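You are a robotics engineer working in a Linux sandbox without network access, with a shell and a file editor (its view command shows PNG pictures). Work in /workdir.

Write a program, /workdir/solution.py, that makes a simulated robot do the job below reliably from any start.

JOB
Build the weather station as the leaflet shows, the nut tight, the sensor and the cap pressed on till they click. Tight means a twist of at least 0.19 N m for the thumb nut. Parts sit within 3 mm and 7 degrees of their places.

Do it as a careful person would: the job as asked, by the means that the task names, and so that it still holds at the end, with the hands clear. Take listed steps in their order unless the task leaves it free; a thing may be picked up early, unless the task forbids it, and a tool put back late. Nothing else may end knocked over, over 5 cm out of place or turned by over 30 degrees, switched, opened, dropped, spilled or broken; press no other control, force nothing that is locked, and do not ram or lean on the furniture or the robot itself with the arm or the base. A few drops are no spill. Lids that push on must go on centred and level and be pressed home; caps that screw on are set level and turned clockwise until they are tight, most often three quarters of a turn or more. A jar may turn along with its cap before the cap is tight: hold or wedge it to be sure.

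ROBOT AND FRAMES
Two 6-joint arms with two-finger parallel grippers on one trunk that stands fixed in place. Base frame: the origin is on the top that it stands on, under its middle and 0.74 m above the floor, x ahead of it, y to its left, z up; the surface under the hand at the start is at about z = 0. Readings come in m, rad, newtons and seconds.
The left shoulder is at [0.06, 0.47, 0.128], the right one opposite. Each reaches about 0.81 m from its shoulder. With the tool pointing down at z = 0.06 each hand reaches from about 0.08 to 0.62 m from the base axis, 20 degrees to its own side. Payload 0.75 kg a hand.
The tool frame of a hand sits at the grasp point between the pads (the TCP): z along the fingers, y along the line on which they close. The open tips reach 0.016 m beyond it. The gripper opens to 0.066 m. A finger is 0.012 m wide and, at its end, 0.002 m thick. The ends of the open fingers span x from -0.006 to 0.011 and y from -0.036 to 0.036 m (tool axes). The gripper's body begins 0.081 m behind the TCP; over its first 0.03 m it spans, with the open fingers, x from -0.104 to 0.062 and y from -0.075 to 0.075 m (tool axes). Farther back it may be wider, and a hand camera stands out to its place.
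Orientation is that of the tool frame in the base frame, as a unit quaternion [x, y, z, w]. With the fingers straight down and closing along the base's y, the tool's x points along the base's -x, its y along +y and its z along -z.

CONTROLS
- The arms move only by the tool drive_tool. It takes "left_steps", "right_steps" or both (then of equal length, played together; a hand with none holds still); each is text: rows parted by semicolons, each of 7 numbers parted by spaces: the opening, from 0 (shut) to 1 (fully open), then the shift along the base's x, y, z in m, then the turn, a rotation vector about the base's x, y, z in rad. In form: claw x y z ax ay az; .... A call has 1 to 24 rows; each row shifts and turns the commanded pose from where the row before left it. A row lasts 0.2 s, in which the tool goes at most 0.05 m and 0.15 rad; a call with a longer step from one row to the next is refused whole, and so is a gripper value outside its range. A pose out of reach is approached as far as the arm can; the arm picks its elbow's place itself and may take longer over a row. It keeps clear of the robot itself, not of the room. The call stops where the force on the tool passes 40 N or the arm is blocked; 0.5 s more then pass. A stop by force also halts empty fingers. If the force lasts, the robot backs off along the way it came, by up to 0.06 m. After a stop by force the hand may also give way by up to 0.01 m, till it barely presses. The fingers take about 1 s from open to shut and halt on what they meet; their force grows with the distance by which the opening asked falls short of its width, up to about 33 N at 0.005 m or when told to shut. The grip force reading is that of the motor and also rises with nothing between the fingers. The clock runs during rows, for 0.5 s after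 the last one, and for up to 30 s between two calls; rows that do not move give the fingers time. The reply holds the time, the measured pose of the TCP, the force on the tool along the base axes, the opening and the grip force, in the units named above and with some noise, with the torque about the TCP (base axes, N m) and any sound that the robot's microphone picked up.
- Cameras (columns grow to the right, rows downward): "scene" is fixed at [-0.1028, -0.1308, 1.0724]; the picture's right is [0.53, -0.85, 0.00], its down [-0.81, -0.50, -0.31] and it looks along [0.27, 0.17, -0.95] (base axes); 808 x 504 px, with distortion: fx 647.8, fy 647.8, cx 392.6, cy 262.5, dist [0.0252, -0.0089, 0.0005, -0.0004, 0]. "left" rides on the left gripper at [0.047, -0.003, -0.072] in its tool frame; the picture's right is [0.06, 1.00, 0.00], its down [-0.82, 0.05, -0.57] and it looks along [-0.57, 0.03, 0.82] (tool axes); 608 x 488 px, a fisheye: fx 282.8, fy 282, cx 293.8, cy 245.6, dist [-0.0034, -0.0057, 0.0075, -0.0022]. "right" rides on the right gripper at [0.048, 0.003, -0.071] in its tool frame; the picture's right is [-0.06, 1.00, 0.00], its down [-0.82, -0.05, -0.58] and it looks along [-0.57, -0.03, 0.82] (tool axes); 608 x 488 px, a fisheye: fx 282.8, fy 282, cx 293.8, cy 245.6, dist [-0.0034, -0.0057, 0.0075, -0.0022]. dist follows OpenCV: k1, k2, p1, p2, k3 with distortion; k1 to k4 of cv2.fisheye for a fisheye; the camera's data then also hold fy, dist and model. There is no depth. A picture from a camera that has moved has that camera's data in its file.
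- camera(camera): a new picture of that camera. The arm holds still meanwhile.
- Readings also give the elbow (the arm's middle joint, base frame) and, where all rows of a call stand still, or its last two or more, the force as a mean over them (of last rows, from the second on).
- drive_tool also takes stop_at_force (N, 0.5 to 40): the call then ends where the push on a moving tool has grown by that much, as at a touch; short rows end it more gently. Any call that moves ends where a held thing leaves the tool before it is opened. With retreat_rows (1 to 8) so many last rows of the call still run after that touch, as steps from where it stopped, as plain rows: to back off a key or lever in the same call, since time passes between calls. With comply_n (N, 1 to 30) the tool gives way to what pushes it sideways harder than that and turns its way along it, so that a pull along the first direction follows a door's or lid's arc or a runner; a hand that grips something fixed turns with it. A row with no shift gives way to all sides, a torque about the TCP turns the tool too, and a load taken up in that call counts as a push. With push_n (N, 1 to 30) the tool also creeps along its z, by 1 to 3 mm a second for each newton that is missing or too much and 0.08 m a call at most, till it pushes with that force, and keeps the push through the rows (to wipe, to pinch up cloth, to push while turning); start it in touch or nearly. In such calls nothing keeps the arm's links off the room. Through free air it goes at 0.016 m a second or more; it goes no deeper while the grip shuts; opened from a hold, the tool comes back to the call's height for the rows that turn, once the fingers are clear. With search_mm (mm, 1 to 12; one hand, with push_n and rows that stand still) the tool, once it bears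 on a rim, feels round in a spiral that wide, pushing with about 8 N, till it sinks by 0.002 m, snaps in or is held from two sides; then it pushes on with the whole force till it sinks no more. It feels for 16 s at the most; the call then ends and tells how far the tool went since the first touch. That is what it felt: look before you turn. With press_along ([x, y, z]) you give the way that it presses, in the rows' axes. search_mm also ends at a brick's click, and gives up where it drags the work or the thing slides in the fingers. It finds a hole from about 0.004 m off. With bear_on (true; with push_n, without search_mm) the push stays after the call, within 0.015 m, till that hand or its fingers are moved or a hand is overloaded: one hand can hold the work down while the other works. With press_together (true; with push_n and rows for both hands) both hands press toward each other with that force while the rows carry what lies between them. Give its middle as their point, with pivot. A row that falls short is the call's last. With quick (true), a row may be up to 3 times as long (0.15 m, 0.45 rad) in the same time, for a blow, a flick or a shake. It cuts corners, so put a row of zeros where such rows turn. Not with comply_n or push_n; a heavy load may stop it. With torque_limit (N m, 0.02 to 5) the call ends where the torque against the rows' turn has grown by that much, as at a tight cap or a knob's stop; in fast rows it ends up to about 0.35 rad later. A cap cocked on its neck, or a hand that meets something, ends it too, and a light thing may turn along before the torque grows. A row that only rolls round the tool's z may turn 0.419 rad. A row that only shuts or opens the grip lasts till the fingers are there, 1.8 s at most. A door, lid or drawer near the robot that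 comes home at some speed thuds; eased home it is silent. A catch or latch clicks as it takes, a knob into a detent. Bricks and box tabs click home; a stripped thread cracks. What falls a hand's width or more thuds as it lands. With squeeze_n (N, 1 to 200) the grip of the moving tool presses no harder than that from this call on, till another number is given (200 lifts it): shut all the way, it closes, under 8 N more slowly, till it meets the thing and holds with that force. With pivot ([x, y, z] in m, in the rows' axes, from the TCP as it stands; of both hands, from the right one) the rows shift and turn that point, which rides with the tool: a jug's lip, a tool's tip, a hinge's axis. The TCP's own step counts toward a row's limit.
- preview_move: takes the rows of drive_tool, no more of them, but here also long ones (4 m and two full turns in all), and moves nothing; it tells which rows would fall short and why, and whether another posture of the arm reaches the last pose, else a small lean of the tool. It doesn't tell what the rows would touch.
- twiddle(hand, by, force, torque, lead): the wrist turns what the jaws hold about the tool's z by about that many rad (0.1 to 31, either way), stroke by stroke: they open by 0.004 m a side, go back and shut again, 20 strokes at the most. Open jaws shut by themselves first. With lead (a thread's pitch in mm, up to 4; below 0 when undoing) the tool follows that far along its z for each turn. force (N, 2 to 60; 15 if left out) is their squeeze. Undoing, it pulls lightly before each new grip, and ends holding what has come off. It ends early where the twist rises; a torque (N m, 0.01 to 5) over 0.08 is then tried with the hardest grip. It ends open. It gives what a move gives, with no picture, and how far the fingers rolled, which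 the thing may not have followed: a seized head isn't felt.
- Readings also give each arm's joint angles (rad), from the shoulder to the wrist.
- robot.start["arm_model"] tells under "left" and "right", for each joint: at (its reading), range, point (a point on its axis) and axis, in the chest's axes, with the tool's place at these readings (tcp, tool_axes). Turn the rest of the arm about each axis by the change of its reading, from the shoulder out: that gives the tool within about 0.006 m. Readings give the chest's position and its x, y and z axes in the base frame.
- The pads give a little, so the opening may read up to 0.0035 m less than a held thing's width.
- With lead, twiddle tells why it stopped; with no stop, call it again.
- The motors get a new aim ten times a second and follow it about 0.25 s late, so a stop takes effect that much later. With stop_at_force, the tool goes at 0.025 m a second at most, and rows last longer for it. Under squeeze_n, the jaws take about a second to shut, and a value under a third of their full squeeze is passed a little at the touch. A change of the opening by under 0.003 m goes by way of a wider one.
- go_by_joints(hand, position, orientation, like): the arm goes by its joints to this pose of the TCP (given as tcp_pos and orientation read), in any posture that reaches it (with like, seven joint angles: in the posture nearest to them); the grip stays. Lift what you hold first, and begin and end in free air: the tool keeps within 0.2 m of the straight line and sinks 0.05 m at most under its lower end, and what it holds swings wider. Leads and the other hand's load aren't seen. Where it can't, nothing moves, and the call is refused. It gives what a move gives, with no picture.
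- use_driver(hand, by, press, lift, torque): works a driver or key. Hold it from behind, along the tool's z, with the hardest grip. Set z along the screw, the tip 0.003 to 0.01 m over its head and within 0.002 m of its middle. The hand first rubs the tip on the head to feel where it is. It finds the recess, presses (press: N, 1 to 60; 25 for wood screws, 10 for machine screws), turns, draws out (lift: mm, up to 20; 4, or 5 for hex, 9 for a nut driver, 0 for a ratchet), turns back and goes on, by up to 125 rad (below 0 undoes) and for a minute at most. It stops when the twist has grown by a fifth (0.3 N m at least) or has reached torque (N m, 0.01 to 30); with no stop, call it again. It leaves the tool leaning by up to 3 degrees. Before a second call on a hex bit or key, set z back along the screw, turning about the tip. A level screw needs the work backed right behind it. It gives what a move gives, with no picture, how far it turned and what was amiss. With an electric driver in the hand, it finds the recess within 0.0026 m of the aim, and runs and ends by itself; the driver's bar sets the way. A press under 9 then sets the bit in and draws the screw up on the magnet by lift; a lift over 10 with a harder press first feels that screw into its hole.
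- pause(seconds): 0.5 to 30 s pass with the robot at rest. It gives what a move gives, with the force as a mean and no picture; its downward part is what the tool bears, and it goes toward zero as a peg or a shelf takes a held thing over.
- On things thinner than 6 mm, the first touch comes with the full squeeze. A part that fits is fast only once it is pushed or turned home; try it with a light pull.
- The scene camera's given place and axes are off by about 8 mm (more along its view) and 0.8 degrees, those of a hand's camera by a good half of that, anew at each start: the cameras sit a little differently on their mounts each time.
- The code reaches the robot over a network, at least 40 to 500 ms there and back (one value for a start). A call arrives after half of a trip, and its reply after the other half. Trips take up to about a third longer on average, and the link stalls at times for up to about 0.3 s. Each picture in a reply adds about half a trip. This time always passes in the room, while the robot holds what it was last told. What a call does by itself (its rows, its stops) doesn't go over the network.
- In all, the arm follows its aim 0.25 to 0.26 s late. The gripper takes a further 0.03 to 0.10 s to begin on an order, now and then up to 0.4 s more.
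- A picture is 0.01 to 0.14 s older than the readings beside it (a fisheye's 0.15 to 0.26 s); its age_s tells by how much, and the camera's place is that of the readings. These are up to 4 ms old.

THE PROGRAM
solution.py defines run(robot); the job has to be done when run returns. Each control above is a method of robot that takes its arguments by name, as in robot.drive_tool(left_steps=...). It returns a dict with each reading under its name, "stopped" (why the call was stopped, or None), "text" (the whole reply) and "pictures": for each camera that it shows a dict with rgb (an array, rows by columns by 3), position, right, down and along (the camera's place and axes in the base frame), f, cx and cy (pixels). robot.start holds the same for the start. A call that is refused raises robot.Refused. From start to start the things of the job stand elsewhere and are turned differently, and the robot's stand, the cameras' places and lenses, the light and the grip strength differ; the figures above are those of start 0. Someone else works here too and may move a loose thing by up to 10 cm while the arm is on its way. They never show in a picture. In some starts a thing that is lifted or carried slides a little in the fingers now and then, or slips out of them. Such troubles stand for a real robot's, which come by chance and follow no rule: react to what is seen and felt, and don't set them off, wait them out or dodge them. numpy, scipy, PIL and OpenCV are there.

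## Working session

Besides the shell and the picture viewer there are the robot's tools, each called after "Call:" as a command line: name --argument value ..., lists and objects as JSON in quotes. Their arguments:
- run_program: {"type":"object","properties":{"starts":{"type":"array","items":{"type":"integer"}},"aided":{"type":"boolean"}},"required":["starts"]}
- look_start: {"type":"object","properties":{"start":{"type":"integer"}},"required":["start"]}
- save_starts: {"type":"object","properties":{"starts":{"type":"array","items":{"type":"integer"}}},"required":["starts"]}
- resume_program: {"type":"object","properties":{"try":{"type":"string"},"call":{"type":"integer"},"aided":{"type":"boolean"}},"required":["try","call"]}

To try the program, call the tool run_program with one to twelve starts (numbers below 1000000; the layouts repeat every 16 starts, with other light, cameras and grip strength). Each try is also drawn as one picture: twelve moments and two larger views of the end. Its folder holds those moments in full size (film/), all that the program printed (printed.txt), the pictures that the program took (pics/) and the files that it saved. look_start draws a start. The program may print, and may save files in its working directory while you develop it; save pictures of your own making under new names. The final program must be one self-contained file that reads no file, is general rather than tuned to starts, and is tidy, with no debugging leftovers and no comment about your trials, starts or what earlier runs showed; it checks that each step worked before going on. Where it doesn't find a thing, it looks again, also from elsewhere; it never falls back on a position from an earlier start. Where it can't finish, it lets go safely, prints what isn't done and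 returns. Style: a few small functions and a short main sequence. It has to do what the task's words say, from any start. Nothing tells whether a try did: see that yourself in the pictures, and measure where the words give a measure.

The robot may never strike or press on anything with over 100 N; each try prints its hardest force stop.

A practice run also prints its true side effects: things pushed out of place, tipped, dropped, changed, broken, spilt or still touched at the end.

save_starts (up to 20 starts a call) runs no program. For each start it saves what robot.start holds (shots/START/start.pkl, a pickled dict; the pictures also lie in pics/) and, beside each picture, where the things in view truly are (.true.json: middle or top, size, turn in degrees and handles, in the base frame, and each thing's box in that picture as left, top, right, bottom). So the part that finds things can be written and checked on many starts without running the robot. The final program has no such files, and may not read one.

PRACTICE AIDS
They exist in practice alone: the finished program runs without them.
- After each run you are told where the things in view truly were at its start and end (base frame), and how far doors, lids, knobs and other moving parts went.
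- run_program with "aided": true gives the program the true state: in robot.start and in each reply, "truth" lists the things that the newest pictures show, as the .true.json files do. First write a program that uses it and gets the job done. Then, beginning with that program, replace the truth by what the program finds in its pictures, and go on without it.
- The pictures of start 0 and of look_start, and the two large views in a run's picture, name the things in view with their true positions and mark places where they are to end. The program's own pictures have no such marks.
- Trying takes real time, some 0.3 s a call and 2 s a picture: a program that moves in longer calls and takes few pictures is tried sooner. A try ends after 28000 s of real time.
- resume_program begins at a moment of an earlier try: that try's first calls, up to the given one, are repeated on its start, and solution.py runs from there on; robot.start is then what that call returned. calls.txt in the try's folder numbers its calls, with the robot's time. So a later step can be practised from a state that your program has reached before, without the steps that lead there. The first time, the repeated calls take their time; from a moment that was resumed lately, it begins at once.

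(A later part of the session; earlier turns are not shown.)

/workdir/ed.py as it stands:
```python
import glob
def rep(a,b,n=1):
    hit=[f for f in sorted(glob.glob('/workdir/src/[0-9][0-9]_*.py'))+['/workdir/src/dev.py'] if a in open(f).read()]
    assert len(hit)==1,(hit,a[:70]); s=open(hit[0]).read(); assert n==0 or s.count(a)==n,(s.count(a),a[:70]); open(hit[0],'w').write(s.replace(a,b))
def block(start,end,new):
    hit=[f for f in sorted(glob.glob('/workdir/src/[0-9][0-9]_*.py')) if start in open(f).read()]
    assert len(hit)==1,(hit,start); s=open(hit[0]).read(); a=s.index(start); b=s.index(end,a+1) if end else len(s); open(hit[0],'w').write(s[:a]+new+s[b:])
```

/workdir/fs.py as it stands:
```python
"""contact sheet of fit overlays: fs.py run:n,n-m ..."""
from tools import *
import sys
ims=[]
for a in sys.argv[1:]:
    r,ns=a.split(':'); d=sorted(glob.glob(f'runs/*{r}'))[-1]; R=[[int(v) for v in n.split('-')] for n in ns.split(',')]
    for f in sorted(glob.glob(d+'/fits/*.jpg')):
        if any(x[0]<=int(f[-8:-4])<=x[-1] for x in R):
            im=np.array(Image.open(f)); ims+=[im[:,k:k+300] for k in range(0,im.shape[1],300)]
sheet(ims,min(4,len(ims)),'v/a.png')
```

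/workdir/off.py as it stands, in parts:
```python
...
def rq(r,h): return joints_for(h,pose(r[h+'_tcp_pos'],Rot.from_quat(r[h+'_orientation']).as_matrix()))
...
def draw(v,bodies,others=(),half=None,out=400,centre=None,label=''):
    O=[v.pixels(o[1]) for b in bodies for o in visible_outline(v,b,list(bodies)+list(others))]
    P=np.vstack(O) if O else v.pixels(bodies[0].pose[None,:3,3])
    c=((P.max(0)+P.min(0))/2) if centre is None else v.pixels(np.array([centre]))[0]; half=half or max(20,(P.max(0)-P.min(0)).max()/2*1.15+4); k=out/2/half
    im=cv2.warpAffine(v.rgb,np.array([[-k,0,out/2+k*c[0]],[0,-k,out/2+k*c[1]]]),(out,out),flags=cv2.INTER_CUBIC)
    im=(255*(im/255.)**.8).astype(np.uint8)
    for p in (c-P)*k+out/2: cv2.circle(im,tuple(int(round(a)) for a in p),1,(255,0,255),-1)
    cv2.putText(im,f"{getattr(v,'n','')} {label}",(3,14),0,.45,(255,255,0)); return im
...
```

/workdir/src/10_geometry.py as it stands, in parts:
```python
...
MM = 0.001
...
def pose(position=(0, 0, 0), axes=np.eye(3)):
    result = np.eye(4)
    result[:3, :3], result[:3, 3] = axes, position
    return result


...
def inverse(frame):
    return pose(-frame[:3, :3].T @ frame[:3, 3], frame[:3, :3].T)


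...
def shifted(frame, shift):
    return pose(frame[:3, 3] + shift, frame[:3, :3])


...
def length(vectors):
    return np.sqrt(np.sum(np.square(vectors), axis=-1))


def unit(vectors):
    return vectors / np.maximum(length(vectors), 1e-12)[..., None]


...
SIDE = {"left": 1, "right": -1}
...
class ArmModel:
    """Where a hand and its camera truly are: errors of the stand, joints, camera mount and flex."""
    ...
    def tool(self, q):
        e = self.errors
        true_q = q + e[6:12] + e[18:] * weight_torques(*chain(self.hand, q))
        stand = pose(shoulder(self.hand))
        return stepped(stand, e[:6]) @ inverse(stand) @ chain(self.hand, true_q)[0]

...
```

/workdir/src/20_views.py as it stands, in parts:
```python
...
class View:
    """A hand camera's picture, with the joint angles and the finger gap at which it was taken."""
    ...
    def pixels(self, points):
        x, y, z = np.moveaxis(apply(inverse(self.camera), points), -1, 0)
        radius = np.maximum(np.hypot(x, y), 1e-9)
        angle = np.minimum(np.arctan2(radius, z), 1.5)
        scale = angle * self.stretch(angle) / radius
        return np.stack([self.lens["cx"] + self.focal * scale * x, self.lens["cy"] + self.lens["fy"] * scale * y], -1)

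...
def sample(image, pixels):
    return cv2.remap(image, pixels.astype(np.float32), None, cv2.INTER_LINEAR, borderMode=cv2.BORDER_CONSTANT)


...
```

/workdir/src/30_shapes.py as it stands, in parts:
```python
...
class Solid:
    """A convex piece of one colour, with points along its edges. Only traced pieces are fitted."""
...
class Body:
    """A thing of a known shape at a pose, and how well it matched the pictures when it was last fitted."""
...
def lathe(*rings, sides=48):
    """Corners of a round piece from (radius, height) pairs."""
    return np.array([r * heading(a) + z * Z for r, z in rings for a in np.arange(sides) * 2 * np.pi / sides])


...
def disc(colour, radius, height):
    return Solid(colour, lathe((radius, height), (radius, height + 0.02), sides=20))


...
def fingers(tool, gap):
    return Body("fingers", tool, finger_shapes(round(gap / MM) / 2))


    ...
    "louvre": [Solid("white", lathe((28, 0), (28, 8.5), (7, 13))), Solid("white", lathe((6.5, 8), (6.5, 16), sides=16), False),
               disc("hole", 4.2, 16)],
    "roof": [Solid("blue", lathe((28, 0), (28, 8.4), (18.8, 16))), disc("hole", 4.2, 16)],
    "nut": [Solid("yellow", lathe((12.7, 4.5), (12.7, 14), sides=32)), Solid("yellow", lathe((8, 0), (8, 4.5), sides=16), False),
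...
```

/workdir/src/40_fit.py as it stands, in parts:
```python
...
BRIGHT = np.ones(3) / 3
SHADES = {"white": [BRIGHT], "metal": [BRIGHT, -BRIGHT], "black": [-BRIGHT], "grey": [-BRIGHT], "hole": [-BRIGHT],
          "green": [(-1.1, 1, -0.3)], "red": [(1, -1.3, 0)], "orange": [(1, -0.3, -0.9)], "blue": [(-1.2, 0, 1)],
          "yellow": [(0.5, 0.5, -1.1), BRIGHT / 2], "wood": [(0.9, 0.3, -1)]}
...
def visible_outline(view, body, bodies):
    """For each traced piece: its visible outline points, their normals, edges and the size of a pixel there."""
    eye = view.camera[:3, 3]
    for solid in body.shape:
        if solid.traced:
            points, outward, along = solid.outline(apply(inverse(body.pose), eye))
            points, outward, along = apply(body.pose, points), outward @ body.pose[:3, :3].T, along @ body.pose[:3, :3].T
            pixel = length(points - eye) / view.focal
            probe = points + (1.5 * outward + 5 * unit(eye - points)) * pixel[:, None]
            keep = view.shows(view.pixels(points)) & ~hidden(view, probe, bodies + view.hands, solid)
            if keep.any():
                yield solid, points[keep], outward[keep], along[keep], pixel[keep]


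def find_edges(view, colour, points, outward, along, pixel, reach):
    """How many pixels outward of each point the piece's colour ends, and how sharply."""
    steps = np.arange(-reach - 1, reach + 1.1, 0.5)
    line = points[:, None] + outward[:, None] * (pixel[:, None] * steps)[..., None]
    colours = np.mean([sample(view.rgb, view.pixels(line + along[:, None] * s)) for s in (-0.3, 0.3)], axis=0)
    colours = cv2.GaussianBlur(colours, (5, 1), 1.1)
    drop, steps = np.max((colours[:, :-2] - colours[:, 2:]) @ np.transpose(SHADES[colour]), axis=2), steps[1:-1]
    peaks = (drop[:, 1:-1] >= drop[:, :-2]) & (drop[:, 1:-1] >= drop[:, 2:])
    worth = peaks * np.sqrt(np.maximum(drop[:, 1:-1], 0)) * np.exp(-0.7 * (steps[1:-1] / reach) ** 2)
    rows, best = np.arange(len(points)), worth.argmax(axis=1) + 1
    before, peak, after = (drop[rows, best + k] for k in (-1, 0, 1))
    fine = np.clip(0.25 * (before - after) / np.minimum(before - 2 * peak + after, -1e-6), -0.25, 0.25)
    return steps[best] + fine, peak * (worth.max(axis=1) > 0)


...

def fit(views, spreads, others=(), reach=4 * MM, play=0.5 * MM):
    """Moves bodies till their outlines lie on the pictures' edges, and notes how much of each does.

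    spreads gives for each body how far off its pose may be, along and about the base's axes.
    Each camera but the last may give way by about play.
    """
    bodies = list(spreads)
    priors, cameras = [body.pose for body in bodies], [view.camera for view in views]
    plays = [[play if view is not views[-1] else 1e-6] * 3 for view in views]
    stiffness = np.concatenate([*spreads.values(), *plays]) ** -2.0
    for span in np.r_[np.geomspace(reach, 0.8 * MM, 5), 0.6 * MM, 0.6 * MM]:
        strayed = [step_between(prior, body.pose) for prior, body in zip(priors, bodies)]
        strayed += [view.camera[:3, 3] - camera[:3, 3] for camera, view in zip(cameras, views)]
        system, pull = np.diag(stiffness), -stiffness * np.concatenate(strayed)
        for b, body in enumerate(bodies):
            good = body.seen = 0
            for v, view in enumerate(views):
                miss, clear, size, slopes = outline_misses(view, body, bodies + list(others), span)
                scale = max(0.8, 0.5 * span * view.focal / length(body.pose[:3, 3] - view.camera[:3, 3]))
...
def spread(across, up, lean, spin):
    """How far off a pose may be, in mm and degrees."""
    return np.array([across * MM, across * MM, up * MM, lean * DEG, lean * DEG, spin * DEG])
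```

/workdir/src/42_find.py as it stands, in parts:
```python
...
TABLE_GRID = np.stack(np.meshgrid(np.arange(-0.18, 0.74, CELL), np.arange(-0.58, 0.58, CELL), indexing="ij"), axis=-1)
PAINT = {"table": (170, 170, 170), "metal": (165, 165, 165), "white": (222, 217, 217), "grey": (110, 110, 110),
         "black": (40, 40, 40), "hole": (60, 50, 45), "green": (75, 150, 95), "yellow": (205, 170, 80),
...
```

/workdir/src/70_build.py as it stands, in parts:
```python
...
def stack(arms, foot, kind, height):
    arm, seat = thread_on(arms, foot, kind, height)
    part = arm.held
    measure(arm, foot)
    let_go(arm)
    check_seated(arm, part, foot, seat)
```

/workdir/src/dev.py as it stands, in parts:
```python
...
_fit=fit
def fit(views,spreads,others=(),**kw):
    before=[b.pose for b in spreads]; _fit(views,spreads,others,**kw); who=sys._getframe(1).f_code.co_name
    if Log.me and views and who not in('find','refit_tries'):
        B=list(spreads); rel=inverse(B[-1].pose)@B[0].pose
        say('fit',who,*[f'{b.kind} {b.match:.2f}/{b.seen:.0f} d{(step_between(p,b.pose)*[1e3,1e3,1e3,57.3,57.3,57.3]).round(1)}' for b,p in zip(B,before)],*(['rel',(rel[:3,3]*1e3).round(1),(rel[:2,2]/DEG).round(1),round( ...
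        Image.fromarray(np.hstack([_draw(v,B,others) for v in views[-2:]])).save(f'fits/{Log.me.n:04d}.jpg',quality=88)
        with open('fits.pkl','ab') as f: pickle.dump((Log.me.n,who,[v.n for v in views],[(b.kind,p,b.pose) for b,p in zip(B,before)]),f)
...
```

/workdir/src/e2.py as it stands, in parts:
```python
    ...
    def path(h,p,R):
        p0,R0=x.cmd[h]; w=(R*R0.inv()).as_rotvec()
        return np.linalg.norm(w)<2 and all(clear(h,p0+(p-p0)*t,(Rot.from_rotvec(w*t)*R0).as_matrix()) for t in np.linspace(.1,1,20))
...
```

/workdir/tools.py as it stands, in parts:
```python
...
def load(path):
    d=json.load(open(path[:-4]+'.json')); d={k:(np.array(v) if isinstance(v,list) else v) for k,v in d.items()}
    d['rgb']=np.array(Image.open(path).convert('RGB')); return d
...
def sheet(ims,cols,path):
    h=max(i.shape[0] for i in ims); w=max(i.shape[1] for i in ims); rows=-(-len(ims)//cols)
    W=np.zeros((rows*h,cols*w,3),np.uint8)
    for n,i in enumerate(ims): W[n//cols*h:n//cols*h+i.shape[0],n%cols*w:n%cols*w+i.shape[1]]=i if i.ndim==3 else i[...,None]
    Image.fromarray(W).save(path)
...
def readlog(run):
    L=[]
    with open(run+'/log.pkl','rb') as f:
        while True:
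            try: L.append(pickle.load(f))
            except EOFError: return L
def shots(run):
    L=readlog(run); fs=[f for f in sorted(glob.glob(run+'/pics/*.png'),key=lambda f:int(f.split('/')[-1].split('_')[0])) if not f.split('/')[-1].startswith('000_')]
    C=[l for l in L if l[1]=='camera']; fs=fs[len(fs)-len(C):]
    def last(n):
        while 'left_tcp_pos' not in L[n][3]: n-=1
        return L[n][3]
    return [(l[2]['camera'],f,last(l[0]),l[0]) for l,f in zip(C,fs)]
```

View /workdir/start0/pics/000_scene.png

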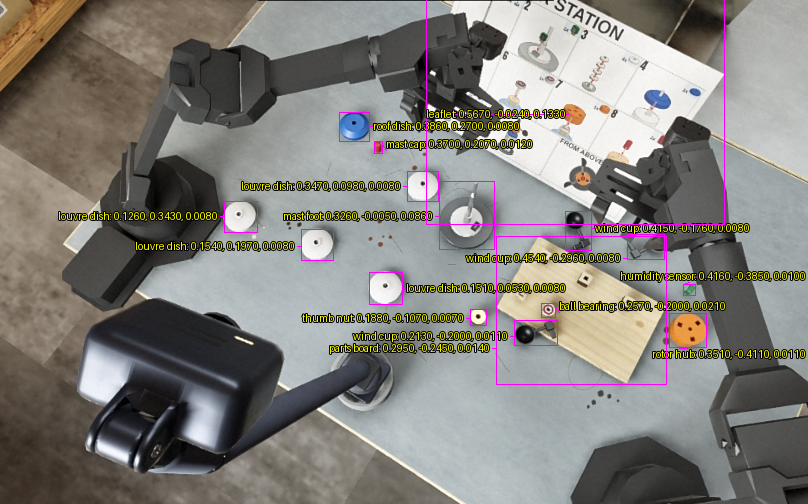

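```bash
cd /workdir && ls v o1 o2 | head -80; cat tools.py; ls runs; grep -v settle runs/009_start17/dev.txt | cut -c1-220 | head -80
```

```text
o1
o2

v:
a.png
b.png
c.png
leaf.png
sc0.png
sc1.png
sc2.png
sc3.png
import json, numpy as np, cv2
from PIL import Image
np.set_printoptions(precision=4,suppress=True,linewidth=200)
def load(path):
    d=json.load(open(path[:-4]+'.json')); d={k:(np.array(v) if isinstance(v,list) else v) for k,v in d.items()}
    d['rgb']=np.array(Image.open(path).convert('RGB')); return d
def proj(c,P):
    P=np.asarray(P,float); q=(P-c['position'])@np.stack([c['right'],c['down'],c['along']],1)
    k=c['dist']
    if c['model']=='fisheye':
        r=np.hypot(q[...,0],q[...,1]); t=np.arctan2(r,q[...,2]); s=t*(1+k[0]*t**2+k[1]*t**4+k[2]*t**6+k[3]*t**8)/np.maximum(r,1e-12)
        x,y=q[...,0]*s,q[...,1]*s
    else:
        a,b=q[...,0]/q[...,2],q[...,1]/q[...,2]; r2=a*a+b*b; s=1+k[0]*r2+k[1]*r2**2+k[4]*r2**3
        x=a*s+2*k[2]*a*b+k[3]*(r2+2*a*a); y=b*s+k[2]*(r2+2*b*b)+2*k[3]*a*b
    return np.stack([c['f']*x+c['cx'],c['fy']*y+c['cy']],-1)
def plane(c,o,u,v,w,h,res):
    a,b=np.meshgrid((np.arange(w)-w/2)*res,(np.arange(h)-h/2)*res)
    P=np.array(o)+a[...,None]*np.array(u)+b[...,None]*np.array(v)
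    m=proj(c,P).astype(np.float32); return cv2.remap(c['rgb'],m[...,0],m[...,1],cv2.INTER_CUBIC)
def sheet(ims,cols,path):
    h=max(i.shape[0] for i in ims); w=max(i.shape[1] for i in ims); rows=-(-len(ims)//cols)
    W=np.zeros((rows*h,cols*w,3),np.uint8)
    for n,i in enumerate(ims): W[n//cols*h:n//cols*h+i.shape[0],n%cols*w:n%cols*w+i.shape[1]]=i if i.ndim==3 else i[...,None]
    Image.fromarray(W).save(path)
import pickle, glob
from scipy.spatial.transform import Rotation as Rot
def readlog(run):
    L=[]
    with open(run+'/log.pkl','rb') as f:
        while True:
            try: L.append(pickle.load(f))
            except EOFError: return L
def shots(run):
    L=readlog(run); fs=[f for f in sorted(glob.glob(run+'/pics/*.png'),key=lambda f:int(f.split('/')[-1].split('_')[0])) if not f.split('/')[-1].startswith('000_')]
    C=[l for l in L if l[1]=='camera']; fs=fs[len(fs)-len(C):]
    def last(n):
        while 'left_tcp_pos' not in L[n][3]: n-=1
        return L[n][3]
    return [(l[2]['camera'],f,last(l[0]),l[0]) for l,f in zip(C,fs)]
002_start0
003_start0
004_start0
004_start3
004_start4
005_start0
007_start16
007_start17
007_start18
007_start19
007_start20
007_start21
007_start22
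007_start23
008_start24
008_start25
008_start26
008_start27
008_start28
008_start29
008_start30
008_start31
009_start17
009_start19
009_start21
009_start26
010_start17
011_start26
012_start26
1 TEXT drive_tool {} right joints allow a turn about the tool's z of: [2.793, -3.142]
2 TEXT drive_tool {} left joints allow a turn about the tool's z of: [3.142, -2.793]
3 TEXT drive_tool {} left joints allow a turn about the tool's z of: [3.665, -2.443]
5 TEXT drive_tool {} left joints allow a turn about the tool's z of: [3.316, -2.618]
7 TEXT drive_tool {} left joints allow a turn about the tool's z of: [1.396, -4.538]
9 TEXT drive_tool {} left joints allow a turn about the tool's z of: [1.571, -4.363]
11 TEXT drive_tool {} left joints allow a turn about the tool's z of: [2.618, -3.491]
13 TEXT drive_tool {} left joints allow a turn about the tool's z of: [2.618, -3.491]
15 TEXT drive_tool {} left joints allow a turn about the tool's z of: [4.189, -1.745]
17 TEXT drive_tool {} left joints allow a turn about the tool's z of: [3.142, -2.793]
19 TEXT drive_tool {} left joints allow a turn about the tool's z of: [3.84, -2.094]
21 TEXT drive_tool {} left joints allow a turn about the tool's z of: [3.665, -2.443]
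23 TEXT drive_tool {} left joints allow a turn about the tool's z of: [3.142, -2.967]
25 TEXT drive_tool {} left joints allow a turn about the tool's z of: [2.967, -2.967]
27 TEXT drive_tool {} left joints allow a turn about the tool's z of: [1.745, -4.189]
29 TEXT drive_tool {} left joints allow a turn about the tool's z of: [4.712, -1.222]
31 TEXT drive_tool {} left joints allow a turn about the tool's z of: [4.014, -2.094]
33 TEXT drive_tool {} right joints allow a turn about the tool's z of: [2.443, -3.665]
35 TEXT drive_tool {} right joints allow a turn about the tool's z of: [2.618, -3.316]
37 TEXT drive_tool {} right joints allow a turn about the tool's z of: [4.538, -1.396]
39 TEXT drive_tool {} right joints allow a turn about the tool's z of: [4.363, -1.571]
41 TEXT drive_tool {} right joints allow a turn about the tool's z of: [3.491, -2.443]
43 TEXT drive_tool {} right joints allow a turn about the tool's z of: [3.491, -2.618]
45 TEXT drive_tool {} right joints allow a turn about the tool's z of: [1.745, -4.189]
47 TEXT drive_tool {} right joints allow a turn about the tool's z of: [2.793, -3.142]
49 TEXT drive_tool {} right joints allow a turn about the tool's z of: [2.094, -3.84]
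51 TEXT drive_tool {} right joints allow a turn about the tool's z of: [2.443, -3.665]
53 TEXT drive_tool {} right joints allow a turn about the tool's z of: [2.967, -3.142]
55 TEXT drive_tool {} right joints allow a turn about the tool's z of: [2.967, -2.967]
57 TEXT drive_tool {} right joints allow a turn about the tool's z of: [4.189, -1.745]
59 TEXT drive_tool {} right joints allow a turn about the tool's z of: [1.222, -4.712]
61 TEXT drive_tool {} right joints allow a turn about the tool's z of: [2.094, -4.014]
62 SAVE 0 t=100 cpu=26
62 board 88 foot 82 louvre 98 louvre 95 louvre 83 louvre 98 roof 94 hub 99 cup 97 cup 82 cup 75 bearing 90 nut 83 cap 72 sensor 78
62 plan sensor right 0.97 40.00 [ 0.67  0.55  1.64  0.97  0.75 -1.77] [ 1.38  0.62  1.44 -0.77  1.    1.73]
63 TEXT drive_tool {} right joints allow a turn about the tool's z of: [4.712, -1.222]
64 fit take sensor 0.98/147 d[ 0.1  3.   0.   0.5  1.8 -1.1]
65 TEXT drive_tool {} right joints allow a turn about the tool's z of: [4.712, -1.222]
66 TEXT drive_tool {} right joints allow a turn about the tool's z of: [4.712, -1.222]
67 TEXT drive_tool {} right joints allow a turn about the tool's z of: [4.712, -1.222]
68 TEXT drive_tool {} right joints allow a turn about the tool's z of: [4.712, -1.222]
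69 TEXT drive_tool {} right joints allow a turn about the tool's z of: [4.712, -1.222]
70 TEXT drive_tool {} right joints allow a turn about the tool's z of: [4.712, -1.222]
71 TEXT drive_tool {} right joints allow a turn about the tool's z of: [4.712, -1.222]
72 TEXT drive_tool {} right joints allow a turn about the tool's z of: [4.712, -1.222]
73 TEXT drive_tool {} right joints allow a turn about the tool's z of: [4.712, -1.222]
73 gap 13.10 14
74 TEXT drive_tool {} right joints allow a turn about the tool's z of: [4.538, -1.396]
75 TEXT drive_tool {} right joints allow a turn about the tool's z of: [1.222, -4.712]
76 TEXT drive_tool {} right joints allow a turn about the tool's z of: [1.396, -4.712]
76 watch 0.56 False
77 TEXT drive_tool {} left joints allow a turn about the tool's z of: [1.396, -4.538]
78 TEXT drive_tool {} left joints allow a turn about the tool's z of: [1.222, -4.712]
80 fit measure sensor 0.74/290 d[-1.3  0.   1.   0.1 -0.8 -0.8] foot 0.86/2790 d[ 0.5 -0.6 -0.1  0.1 -0.1 -0.1] rel [  0.3 -21.5  45.3] [-1.7 -0.5] -1
81 TEXT drive_tool {} right joints allow a turn about the tool's z of: [1.222, -4.712]
83 fit measure sensor 0.83/291 d[-1.   0.   0.5  0.1  0.4 -0.2] foot 0.85/2702 d[ 0.   0.2  0.1  0.  -0.   0.2] rel [  1.  -19.8  31.7] [-0.3  0.6] 0
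84 TEXT drive_tool {} right joints allow a turn about the tool's z of: [1.222, -4.712]
85 TEXT drive_tool {} right joints allow a turn about the tool's z of: [1.222, -4.712]
86 TEXT drive_tool {} right joints allow a turn about the tool's z of: [1.222, -4.712]
87 TEXT drive_tool {} right joints allow a turn about the tool's z of: [1.222, -4.712]
88 TEXT drive_tool {} right joints allow a turn about the tool's z of: [1.222, -4.712]
89 TEXT drive_tool {} right joints allow a turn about the tool's z of: [1.222, -4.712]
91 fit measure sensor 0.88/291 d[-0.4 -0.   0.1 -0.   1.2 -0.2] foot 0.85/2608 d[-0.1 -0.1 -0.1 -0.   0.1 -0. ] rel [ -0.3 -20.5  27.7] [0.7 1.4] 0
92 TEXT drive_tool {'push_n': 18, 'search_mm': 3, 'press_along': [0, 0, -1]} right joints allow a turn about the tool's z of: [1.222, -4.887] / the right tool went since the first touch: [-0.0046, -0.0016, 0.0]
94 fit measure sensor 0.70/212 d[ 0.3 -0.2 -0.5 -0.8  1.3  0.3] foot 0.69/2508 d[-4.9 -0.8  0.   0.   0.5 -1.5] rel [  0.3 -18.   20.2] [1.9 0. ] -3
95 TEXT drive_tool {} right joints allow a turn about the tool's z of: [1.222, -4.887]
96 TEXT drive_tool {} right joints allow a turn about the tool's z of: [1.222, -4.887]
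98 fit check_seated sensor 0.84/214 d[ 0.2 -0.3  0.8  0.4 -0.1 -1.3] foot 0.87/2263 d[ 0.5 -0.2 -0.1 -0.1 -0.6  0.5] rel [ -0.  -19.   20.6] [0.6 0.4] -2
98 seated sensor [-0.02 -0.09  1.07] 0.71
98 SAVE 1 t=185 cpu=29
98 plan louvre left 0.13 35.00 [-1.27  0.37  1.94 -0.52  1.21  2.27] [-0.84  0.65  1.26 -0.64  1.35  1.79]
99 TEXT drive_tool {} right joints allow a turn about the tool's z of: [2.793, -3.142]
100 TEXT drive_tool {} left joints allow a turn about the tool's z of: [0.698, -5.236]
101 fit take louvre 0.73/320 d[-3.2  0.9 -0.5 -2.1 -5.1 -1. ]
102 TEXT drive_tool {} left joints allow a turn about the tool's z of: [0.873, -5.236]
103 TEXT drive_tool {} left joints allow a turn about the tool's z of: [0.698, -5.236]
104 TEXT drive_tool {} left joints allow a turn about the tool's z of: [0.698, -5.236]
105 TEXT drive_tool {} left joints allow a turn about the tool's z of: [0.698, -5.236]
105 gap 54.50 56
106 TEXT drive_tool {} left joints allow a turn about the tool's z of: [0.873, -5.061]
```

View /workdir/v/leaf.png

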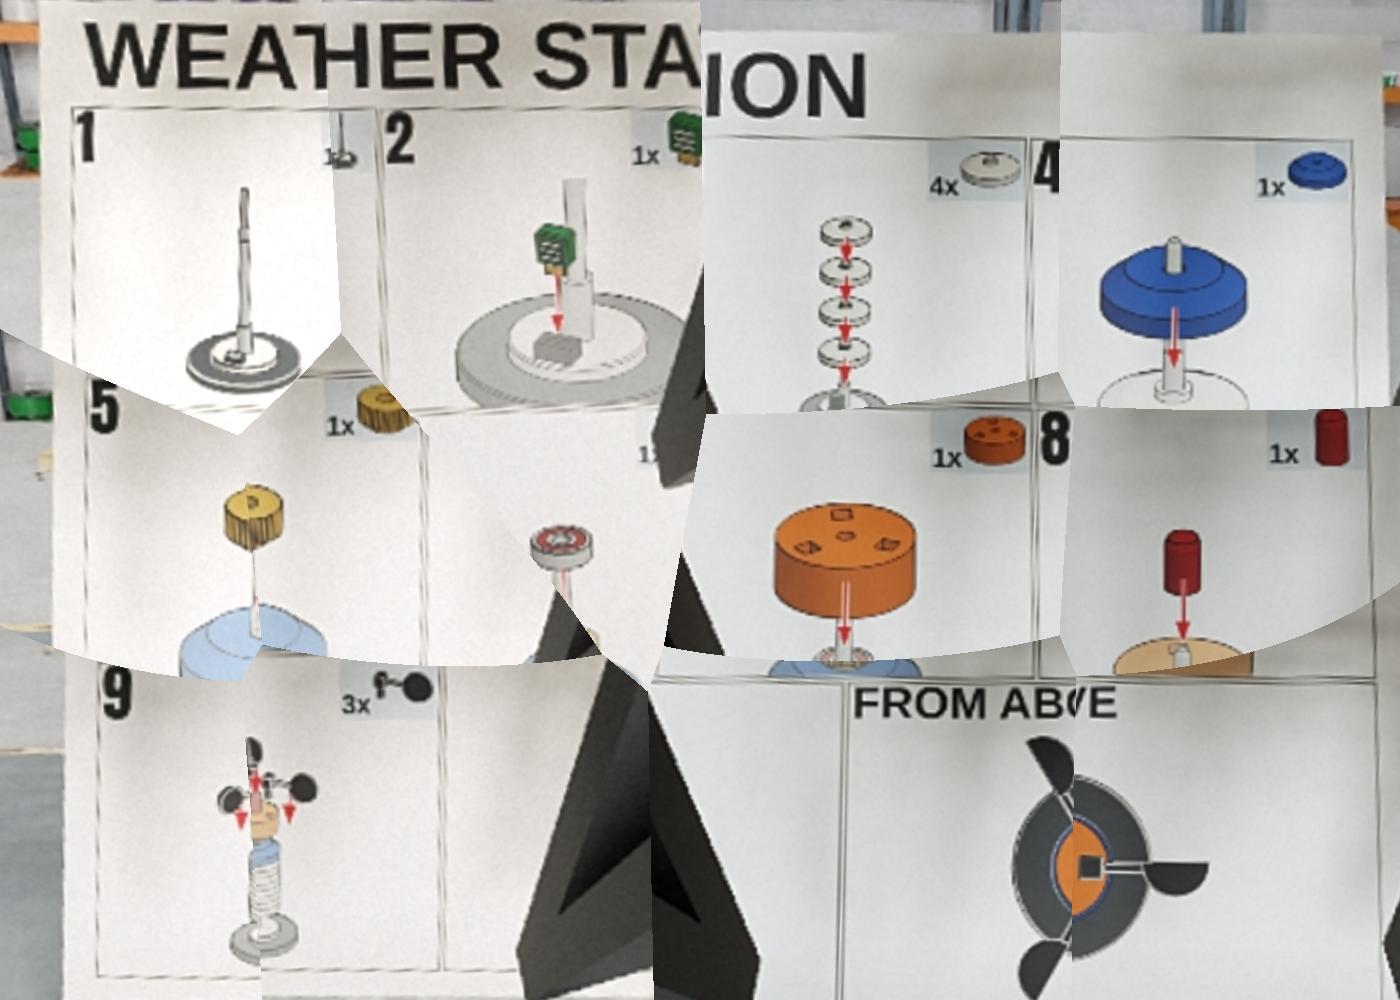

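```bash
cd /workdir && python fs.py 009_start19:60-135 && grep -E "fit|seated|lower|TROUBLE" runs/009_start19/dev.txt | cut -c1-200 | head -50
```

```text
64 fit take sensor 1.00/156 d[-2.3 -3.7 -0.3 -0.5 -0.4 -0. ]
74 fit measure sensor 0.54/261 d[-0.4 -0.7  0.2 -0.2 -1.4 -1.7] foot 0.74/2775 d[-0.3  1.   0.6  0.2  0.   1.1] rel [ -1.1 -19.7  42.7] [-0.4  0.9] -3
77 fit measure sensor 0.70/281 d[2.7 0.6 0.9 0.  0.5 2.3] foot 0.67/2718 d[-0.2 -1.   1.4 -0.1  0.1 -0.9] rel [  0.9 -20.5  28.2] [-0.4 -0.6] 3
83 fit measure sensor 0.66/301 d[ 0.6  0.1  0.1  0.3 -0.7  1.2] foot 0.70/2771 d[-0.1  1.1 -1.2  0.1 -0.   0.4] rel [ -0.8 -19.1  29.9] [-0.5 -0.2] 4
86 fit measure sensor 0.27/197 d[-1.8 -0.7 -0.4 -2.2  0.8  1.1] foot 0.63/2594 d[ 0.5 -0.7  0.1 -0.1  0.1 -1.2] rel [ -1.  -16.2  19.6] [ 1.8 -1.9] 6
86 TROUBLE the sensor or the foot is not where it should be
90 fit take louvre 0.71/356 d[-1.5 -1.1 -0.5  0.2 -0.5  2.1]
104 fit measure louvre 0.39/704 d[-0.6 -0.6  0.3 -0.3  2.   0.2] foot 0.80/1182 d[ 0.1 -0.5 -0.9  0.1 -0.2  0.7] rel [ -3.2   1.6 187.7] [ 0.5 -1.2] -45
104 TROUBLE the louvre or the foot is not where it should be
```

View /workdir/v/a.png

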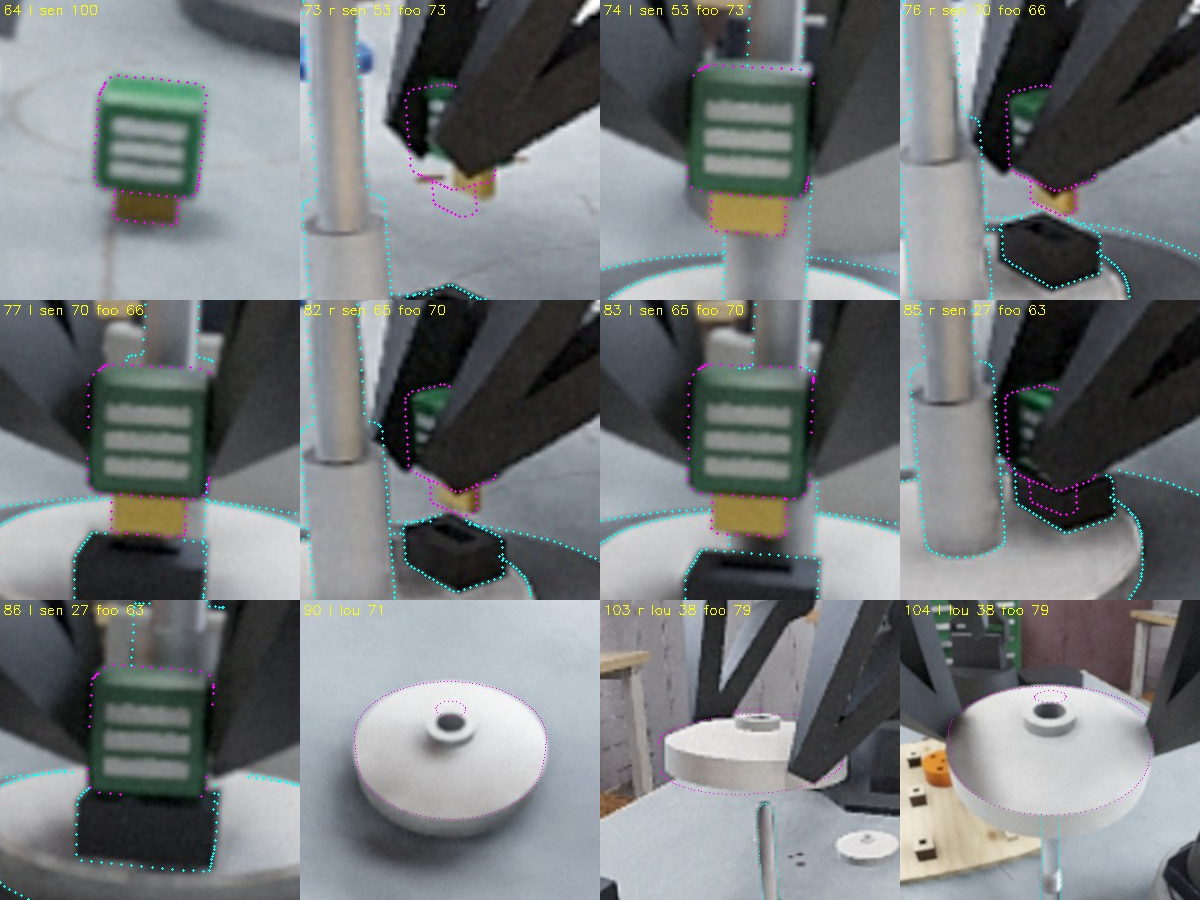

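```bash
cd /workdir && cat > p.py <<'EOF'
from ed import *
block('def find_edges(','def fit(views', '''def edges_across(view, colour, points, outward, along, pixel, reach):
    """Along each point's normal, by half pixels: where the colour ends, in pixels outward, and how sharply, or 0."""
    steps = np.arange(-reach - 1, reach + 1.1, 0.5)
    line = points[:, None] + outward[:, None] * (pixel[:, None] * steps)[..., None]
    colours = np.mean([sample(view.rgb, view.pixels(line + along[:, None] * s)) for s in (-0.3, 0.3)], axis=0)
    colours = cv2.GaussianBlur(colours, (5, 1), 1.1)
    drop = np.max((colours[:, :-2] - colours[:, 2:]) @ np.transpose(SHADES[colour]), axis=2)
    before, peak, after = drop[:, :-2], drop[:, 1:-1], drop[:, 2:]
    fine = np.clip(0.25 * (before - after) / np.minimum(before - 2 * peak + after, -1e-6), -0.25, 0.25)
    return steps[2:-2] + fine, peak * (peak >= np.maximum(np.maximum(before, after), 0))


def clearness(sharpness):
    return np.clip((sharpness - 2) / 6, 0, 1)


def best_shift(views, body, bodies, spread):
    """The shift of the body that puts most of its outline on edges."""
    reaches = np.ceil(2.5 * spread / (0.8 * MM))
    shifts = np.stack(np.meshgrid(*[np.arange(-n, n + 1) * 0.8 * MM for n in reaches]), axis=-1).reshape(-1, 3)
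    odds = length(shifts / spread)
    shifts, odds, votes, total = shifts[odds < 3], odds[odds < 3], 0, 15
    for view in views:
        for solid, points, outward, along, pixel, size in visible_outline(view, body, bodies):
            reach = int(length(shifts).max() / pixel.min()) + 2
            sharpness = edges_across(view, solid.colour, points, outward, along, pixel, reach)[1]
            worth = clearness(sharpness) + 0.5 * clearness(sharpness / 4)
            worth = sum(cv2.dilate(worth, np.ones((1, 2 * round(w / pixel.mean()) + 1))) for w in (0.8 * MM, 1.6 * MM)) / 2
            index = np.rint(shifts @ (2 * outward.T / pixel)).astype(int) + 2 * reach
            votes, total = votes + worth[np.arange(len(points)), index] @ size, total + size.sum()
    return shifts[np.argmax(votes / total - 0.02 * odds ** 2)]


def outline_misses(view, body, bodies, reach):
    """Per outline point: its miss in pixels, the edge's clearness, its length and its slopes for a step of the body."""
    rows = [np.zeros((0, 9))]
    for solid, points, outward, along, pixel, size in visible_outline(view, body, bodies):
        span = np.clip(round(reach / pixel.mean()), 2, 25)
        misses, sharpness = edges_across(view, solid.colour, points, outward, along, pixel, span)
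        best = np.arange(len(points)), np.argmax(np.sqrt(sharpness) * np.exp(-0.7 * (misses / span) ** 2), axis=1)
        slopes = np.hstack([outward, np.cross(points - body.pose[:3, 3], outward)]) / pixel[:, None]
        rows.append(np.column_stack([misses[best], clearness(sharpness[best]), size, slopes]))
    rows = np.vstack(rows)
    return rows[:, 0], rows[:, 1], rows[:, 2], rows[:, 3:]


''')
rep('''    """For each traced piece: its visible outline points, their normals, edges and the size of a pixel there."""''','''    """For each traced piece: its visible outline points, their normals, edges, a pixel's size and the edges' pixels."""''')
rep('''            if keep.any():
                yield solid, points[keep], outward[keep], along[keep], pixel[keep]''','''            size = np.minimum(length(np.cross(along, unit(points - eye))) / pixel, 6)
            if keep.any():
                yield solid, points[keep], outward[keep], along[keep], pixel[keep], size[keep]''')
rep('def fit(views, spreads, others=(), reach=4 * MM, play=0.5 * MM):','def fit(views, spreads, others=(), reach=None, play=0.5 * MM):')
rep('''    Each camera but the last may give way by about play.
''','''    Edges are sought within reach, else by a vote. Each camera but the last may give way by about play.
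''')
rep('''    for span in np.r_[np.geomspace(reach, 0.8 * MM, 5), 0.6 * MM, 0.6 * MM]:''','''    for body in () if reach else bodies:
        body.pose = shifted(body.pose, best_shift(views, body, bodies + list(others), spreads[body][:3]))
    for span in np.r_[np.geomspace(reach or 2 * MM, 0.8 * MM, 5), 0.6 * MM, 0.6 * MM]:''')
rep('''               disc("hole", 4.2, 16)],
    "roof"''','''               disc("hole", 4.2, 16), disc("crease", 28, 8.5)],
    "roof"''')
rep('''    return Solid(colour, lathe((radius, height), (radius, height + 0.02), sides=20))''','''    return Solid(colour, lathe((radius, height), (radius, height + 0.02), sides=16 + int(radius)))''')
rep('''SHADES = {"white": [BRIGHT], "metal": [BRIGHT, -BRIGHT], ''','''SHADES = {"white": [BRIGHT, -0.6 * BRIGHT], "metal": [BRIGHT, -BRIGHT], "crease": [BRIGHT, -BRIGHT],
          ''')
rep('''"white": (222, 217, 217), ''','''"white": (222, 217, 217), "crease": (222, 217, 217), ''')
EOF
python p.py && cat > b1.py <<'EOF'
from off import *
np.set_printoptions(precision=1)
rng=np.random.default_rng(0); ims=[]
for s in (17,19,21,26):
    run=f'runs/009_start{s}'; S=pickle.load(open(run+'/state_0.pkl','rb')); M={h:ArmModel(h) for h in SIDE}
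    for h,e in zip(SIDE,S['errors']): M[h].errors=e
    st=readlog(run)[0][3]; V={}
    for h,f,r,n in shots(run):
        c=load(f); c0=load(f'{run}/pics/000_{h}.png') if os.path.exists(f'{run}/pics/000_{h}.png') else None
        v=View(c,M[h],rq(r,h),r[h+'_finger_gap']); o='left' if h=='right' else 'right'; v.hands.append(fingers(M[o].tool(rq(r,o)),r[o+'_finger_gap'])); v.n=n; V[n]=v
    f=open(run+'/fits.pkl','rb')
    while True:
        try: n,who,ns,B=pickle.load(f)
        except EOFError: break
        if B[0][0]!=sys.argv[1]: continue
        res=[]; t=time.time()
        for k in range(5):
            bs=[Body(kind,shifted(p,rng.normal(0,1.2e-3,3)*[1,1,who!='take']*(k>0))) for kind,p,a in B]
            sp={'take':[spread(3,1,2,6)],'measure':[spread(2.5,2.5,5,5),spread(3,1,.6,4)],'check_seated':[spread(2,4,5,5),spread(3,1,.6,4)]}[who]
            fit([V[i] for i in ns],dict(zip(bs,sp)))
            res.append(np.r_[(inverse(bs[1].pose)@bs[0].pose)[:3,3] if len(bs)>1 else bs[0].pose[:3,3]-B[0][1][:3,3],bs[0].match/10,bs[-1].match/10]*1e3)
            if k==0 and s==int(sys.argv[2]): ims+=[draw(V[i],bs,half=130 if B[0][0]=='louvre' else 50,out=300,centre=bs[0].pose[:3,3]) for i in ns]
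        res=np.array(res); print(s,n,who[:5],res[0],'sd',res.std(0),'%.2fs'%((time.time()-t)/5))
sheet(ims[:16],4,'v/a.png')
EOF
export OMP_NUM_THREADS=1; python b1.py louvre 17; python b1.py sensor 0 2>&1 | head -30
```

```text
17 101 take [ 1.3 -0.1 -0.7 96.9 96.9] sd [0.  0.  0.  0.1 0.1] 0.05s
17 110 measu [  3.7  -4.1 187.3  41.7  79.2] sd [0.7 2.  0.3 2.7 0.5] 0.25s
17 113 measu [ -0.2   0.6 179.7  84.3  84.9] sd [0.1 0.1 0.5 0.3 0.3] 0.25s
17 126 measu [-0.1  0.  50.  75.1 73.6] sd [0.  0.  0.  0.1 1. ] 0.24s
17 130 check [-0.5 -0.2 44.3 92.7 79.1] sd [0.  0.  0.1 0.  0.1] 0.23s
17 133 take [-0.9  0.   0.9 91.7 91.7] sd [0. 0. 0. 0. 0.] 0.04s
17 143 measu [  2.3  -1.5 182.3  68.5  56.4] sd [0.  0.  0.1 0.2 0.2] 0.24s
17 146 measu [ -0.3  -0.5 175.1  72.4  53. ] sd [0.1 0.1 0.6 0.8 0.7] 0.26s
17 162 measu [-0.7 -0.2 61.1 70.1 65.7] sd [0.2 0.1 1.2 0.5 7.5] 0.27s
17 166 check [-0.6 -0.1 60.3 77.3 71.3] sd [0.  0.  0.1 0.1 0.6] 0.26s
19 90 take [-2.4 -1.3 -1.6 60.1 60.1] sd [0.1 0.1 0.1 0.9 0.9] 0.04s
19 104 measu [ -3.4   0.4 188.3  45.6  79.2] sd [0.4 1.7 0.4 2.3 0.4] 0.23s
21 95 take [-0.3  1.1 -0.2  8.8  8.8] sd [0.5 0.7 0.  0.4 0.4] 0.04s
26 92 take [ 0.6 -0.4 -0.4 93.3 93.3] sd [0. 0. 0. 0. 0.] 0.04s
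26 102 measu [  0.   -1.9 187.4  84.9  86.8] sd [0.  0.  0.1 0.  0.3] 0.23s
26 105 measu [  0.9  -1.9 173.3  83.9  87.5] sd [0.  0.  0.1 0.2 0.1] 0.23s
26 117 measu [ 0.4  0.3 47.5 91.5 75.7] sd [0.  0.  0.  0.1 0.5] 0.24s
26 121 check [ 0.2  0.1 44.  91.8 82.5] sd [0.  0.  0.  0.1 0.1] 0.25s
26 124 take [ 0.   0.3 -1.  94.5 94.5] sd [0. 0. 0. 0. 0.] 0.04s
26 133 measu [  0.7  -1.9 181.   84.7  59.5] sd [0.  0.  0.1 0.2 0.2] 0.24s
26 136 measu [ -1.3  -1.2 174.1  85.2  60. ] sd [0.  0.  0.2 0.1 0.1] 0.24s
26 152 measu [ 0.3  0.1 62.  91.3 77.8] sd [0.  0.  0.1 0.1 0.3] 0.25s
26 156 check [ 0.2  0.  60.  90.2 74.8] sd [0.  0.  0.  0.1 0.1] 0.23s
17 64 take [ 0.1  2.9  0.1 97.  97. ] sd [0.  0.1 0.  0.4 0.4] 0.02s
17 80 measu [  0.2 -22.8  46.1  73.5  85.8] sd [0.  0.1 0.  1.6 0.1] 0.19s
17 83 measu [  1.  -19.8  31.7  82.8  84.9] sd [0.  0.  0.  0.3 0.1] 0.19s
17 91 measu [ -0.3 -20.5  27.7  87.6  84.8] sd [0.  0.1 0.1 0.8 0.2] 0.19s
17 94 measu [ -0.1 -18.2  20.4  70.9  81.5] sd [0.4 1.1 2.2 7.1 0.3] 0.18s
17 98 check [ -0.  -19.   20.6  84.5  86.7] sd [0.  0.1 0.  0.4 0.2] 0.19s
19 64 take [ -2.4  -3.8  -0.4 100.  100. ] sd [0.1 0.1 0.1 0.  0. ] 0.02s
19 74 measu [ -0.8 -23.5  44.3  67.   77.4] sd [0.2 2.1 0.9 6.6 0.2] 0.18s
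19 77 measu [  0.9 -20.9  28.3  72.1  70.1] sd [0.1 0.1 0.9 1.2 8.7] 0.19s
19 83 measu [ -0.8 -19.1  29.9  67.   74.3] sd [0.1 0.3 0.1 3.2 0.2] 0.19s
19 86 measu [ -0.3 -18.9  17.5  35.   67.2] sd [ 0.3  2.1  1.8 11.9  0.3] 0.18s
21 64 take [ 2.6  0.3 -1.1 99.1 99.1] sd [0.7 0.1 0.3 0.9 0.9] 0.02s
21 74 measu [  0.6 -21.3  47.6  80.3  85. ] sd [0.  0.  0.  0.8 0.1] 0.18s
21 77 measu [ -0.8 -19.3  31.1  79.5  82.1] sd [0.  0.5 0.1 2.8 0.1] 0.21s
21 85 measu [  0.5 -18.9  28.6  76.9  77.4] sd [0.  0.1 0.  0.8 0.1] 0.22s
21 88 measu [  0.2 -17.7  19.5  55.9  75.8] sd [0.4 0.1 2.8 4.5 0.3] 0.23s
21 92 check [  0.4 -19.3  19.2  77.2  85.8] sd [0.1 0.1 0.  0.8 0.1] 0.23s
26 64 take [  2.5  -0.   -1.  100.  100. ] sd [0.2 0.1 0.1 0.8 0.8] 0.02s
26 75 measu [ -1.2 -24.3  45.3  70.5  78.9] sd [0.  1.2 0.6 2.3 0.1] 0.23s
26 78 measu [ -0.4 -15.7  30.9  64.6  76.4] sd [0.  1.1 0.5 1.8 0.1] 0.24s
26 83 measu [  0.4 -19.2  27.1  67.5  74.9] sd [0.  0.  0.  0.3 0. ] 0.24s
26 86 measu [  0.  -16.5  18.4  58.7  72.5] sd [0.1 0.9 0.1 1.9 0.1] 0.23s
26 90 check [  0.1 -18.7  19.   77.6  78.5] sd [0.1 0.  0.  0.3 0.1] 0.23s
Traceback (most recent call last):
  File "/workdir/b1.py", line 24, in <module>
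    sheet(ims[:16],4,'v/a.png')
    ~~~~~^^^^^^^^^^^^^^^^^^^^^^
  File "/workdir/tools.py", line 22, in sheet
    h=max(i.shape[0] for i in ims); w=max(i.shape[1] for i in ims); rows=-(-len(ims)//cols)
ValueError: max() iterable argument is empty
```

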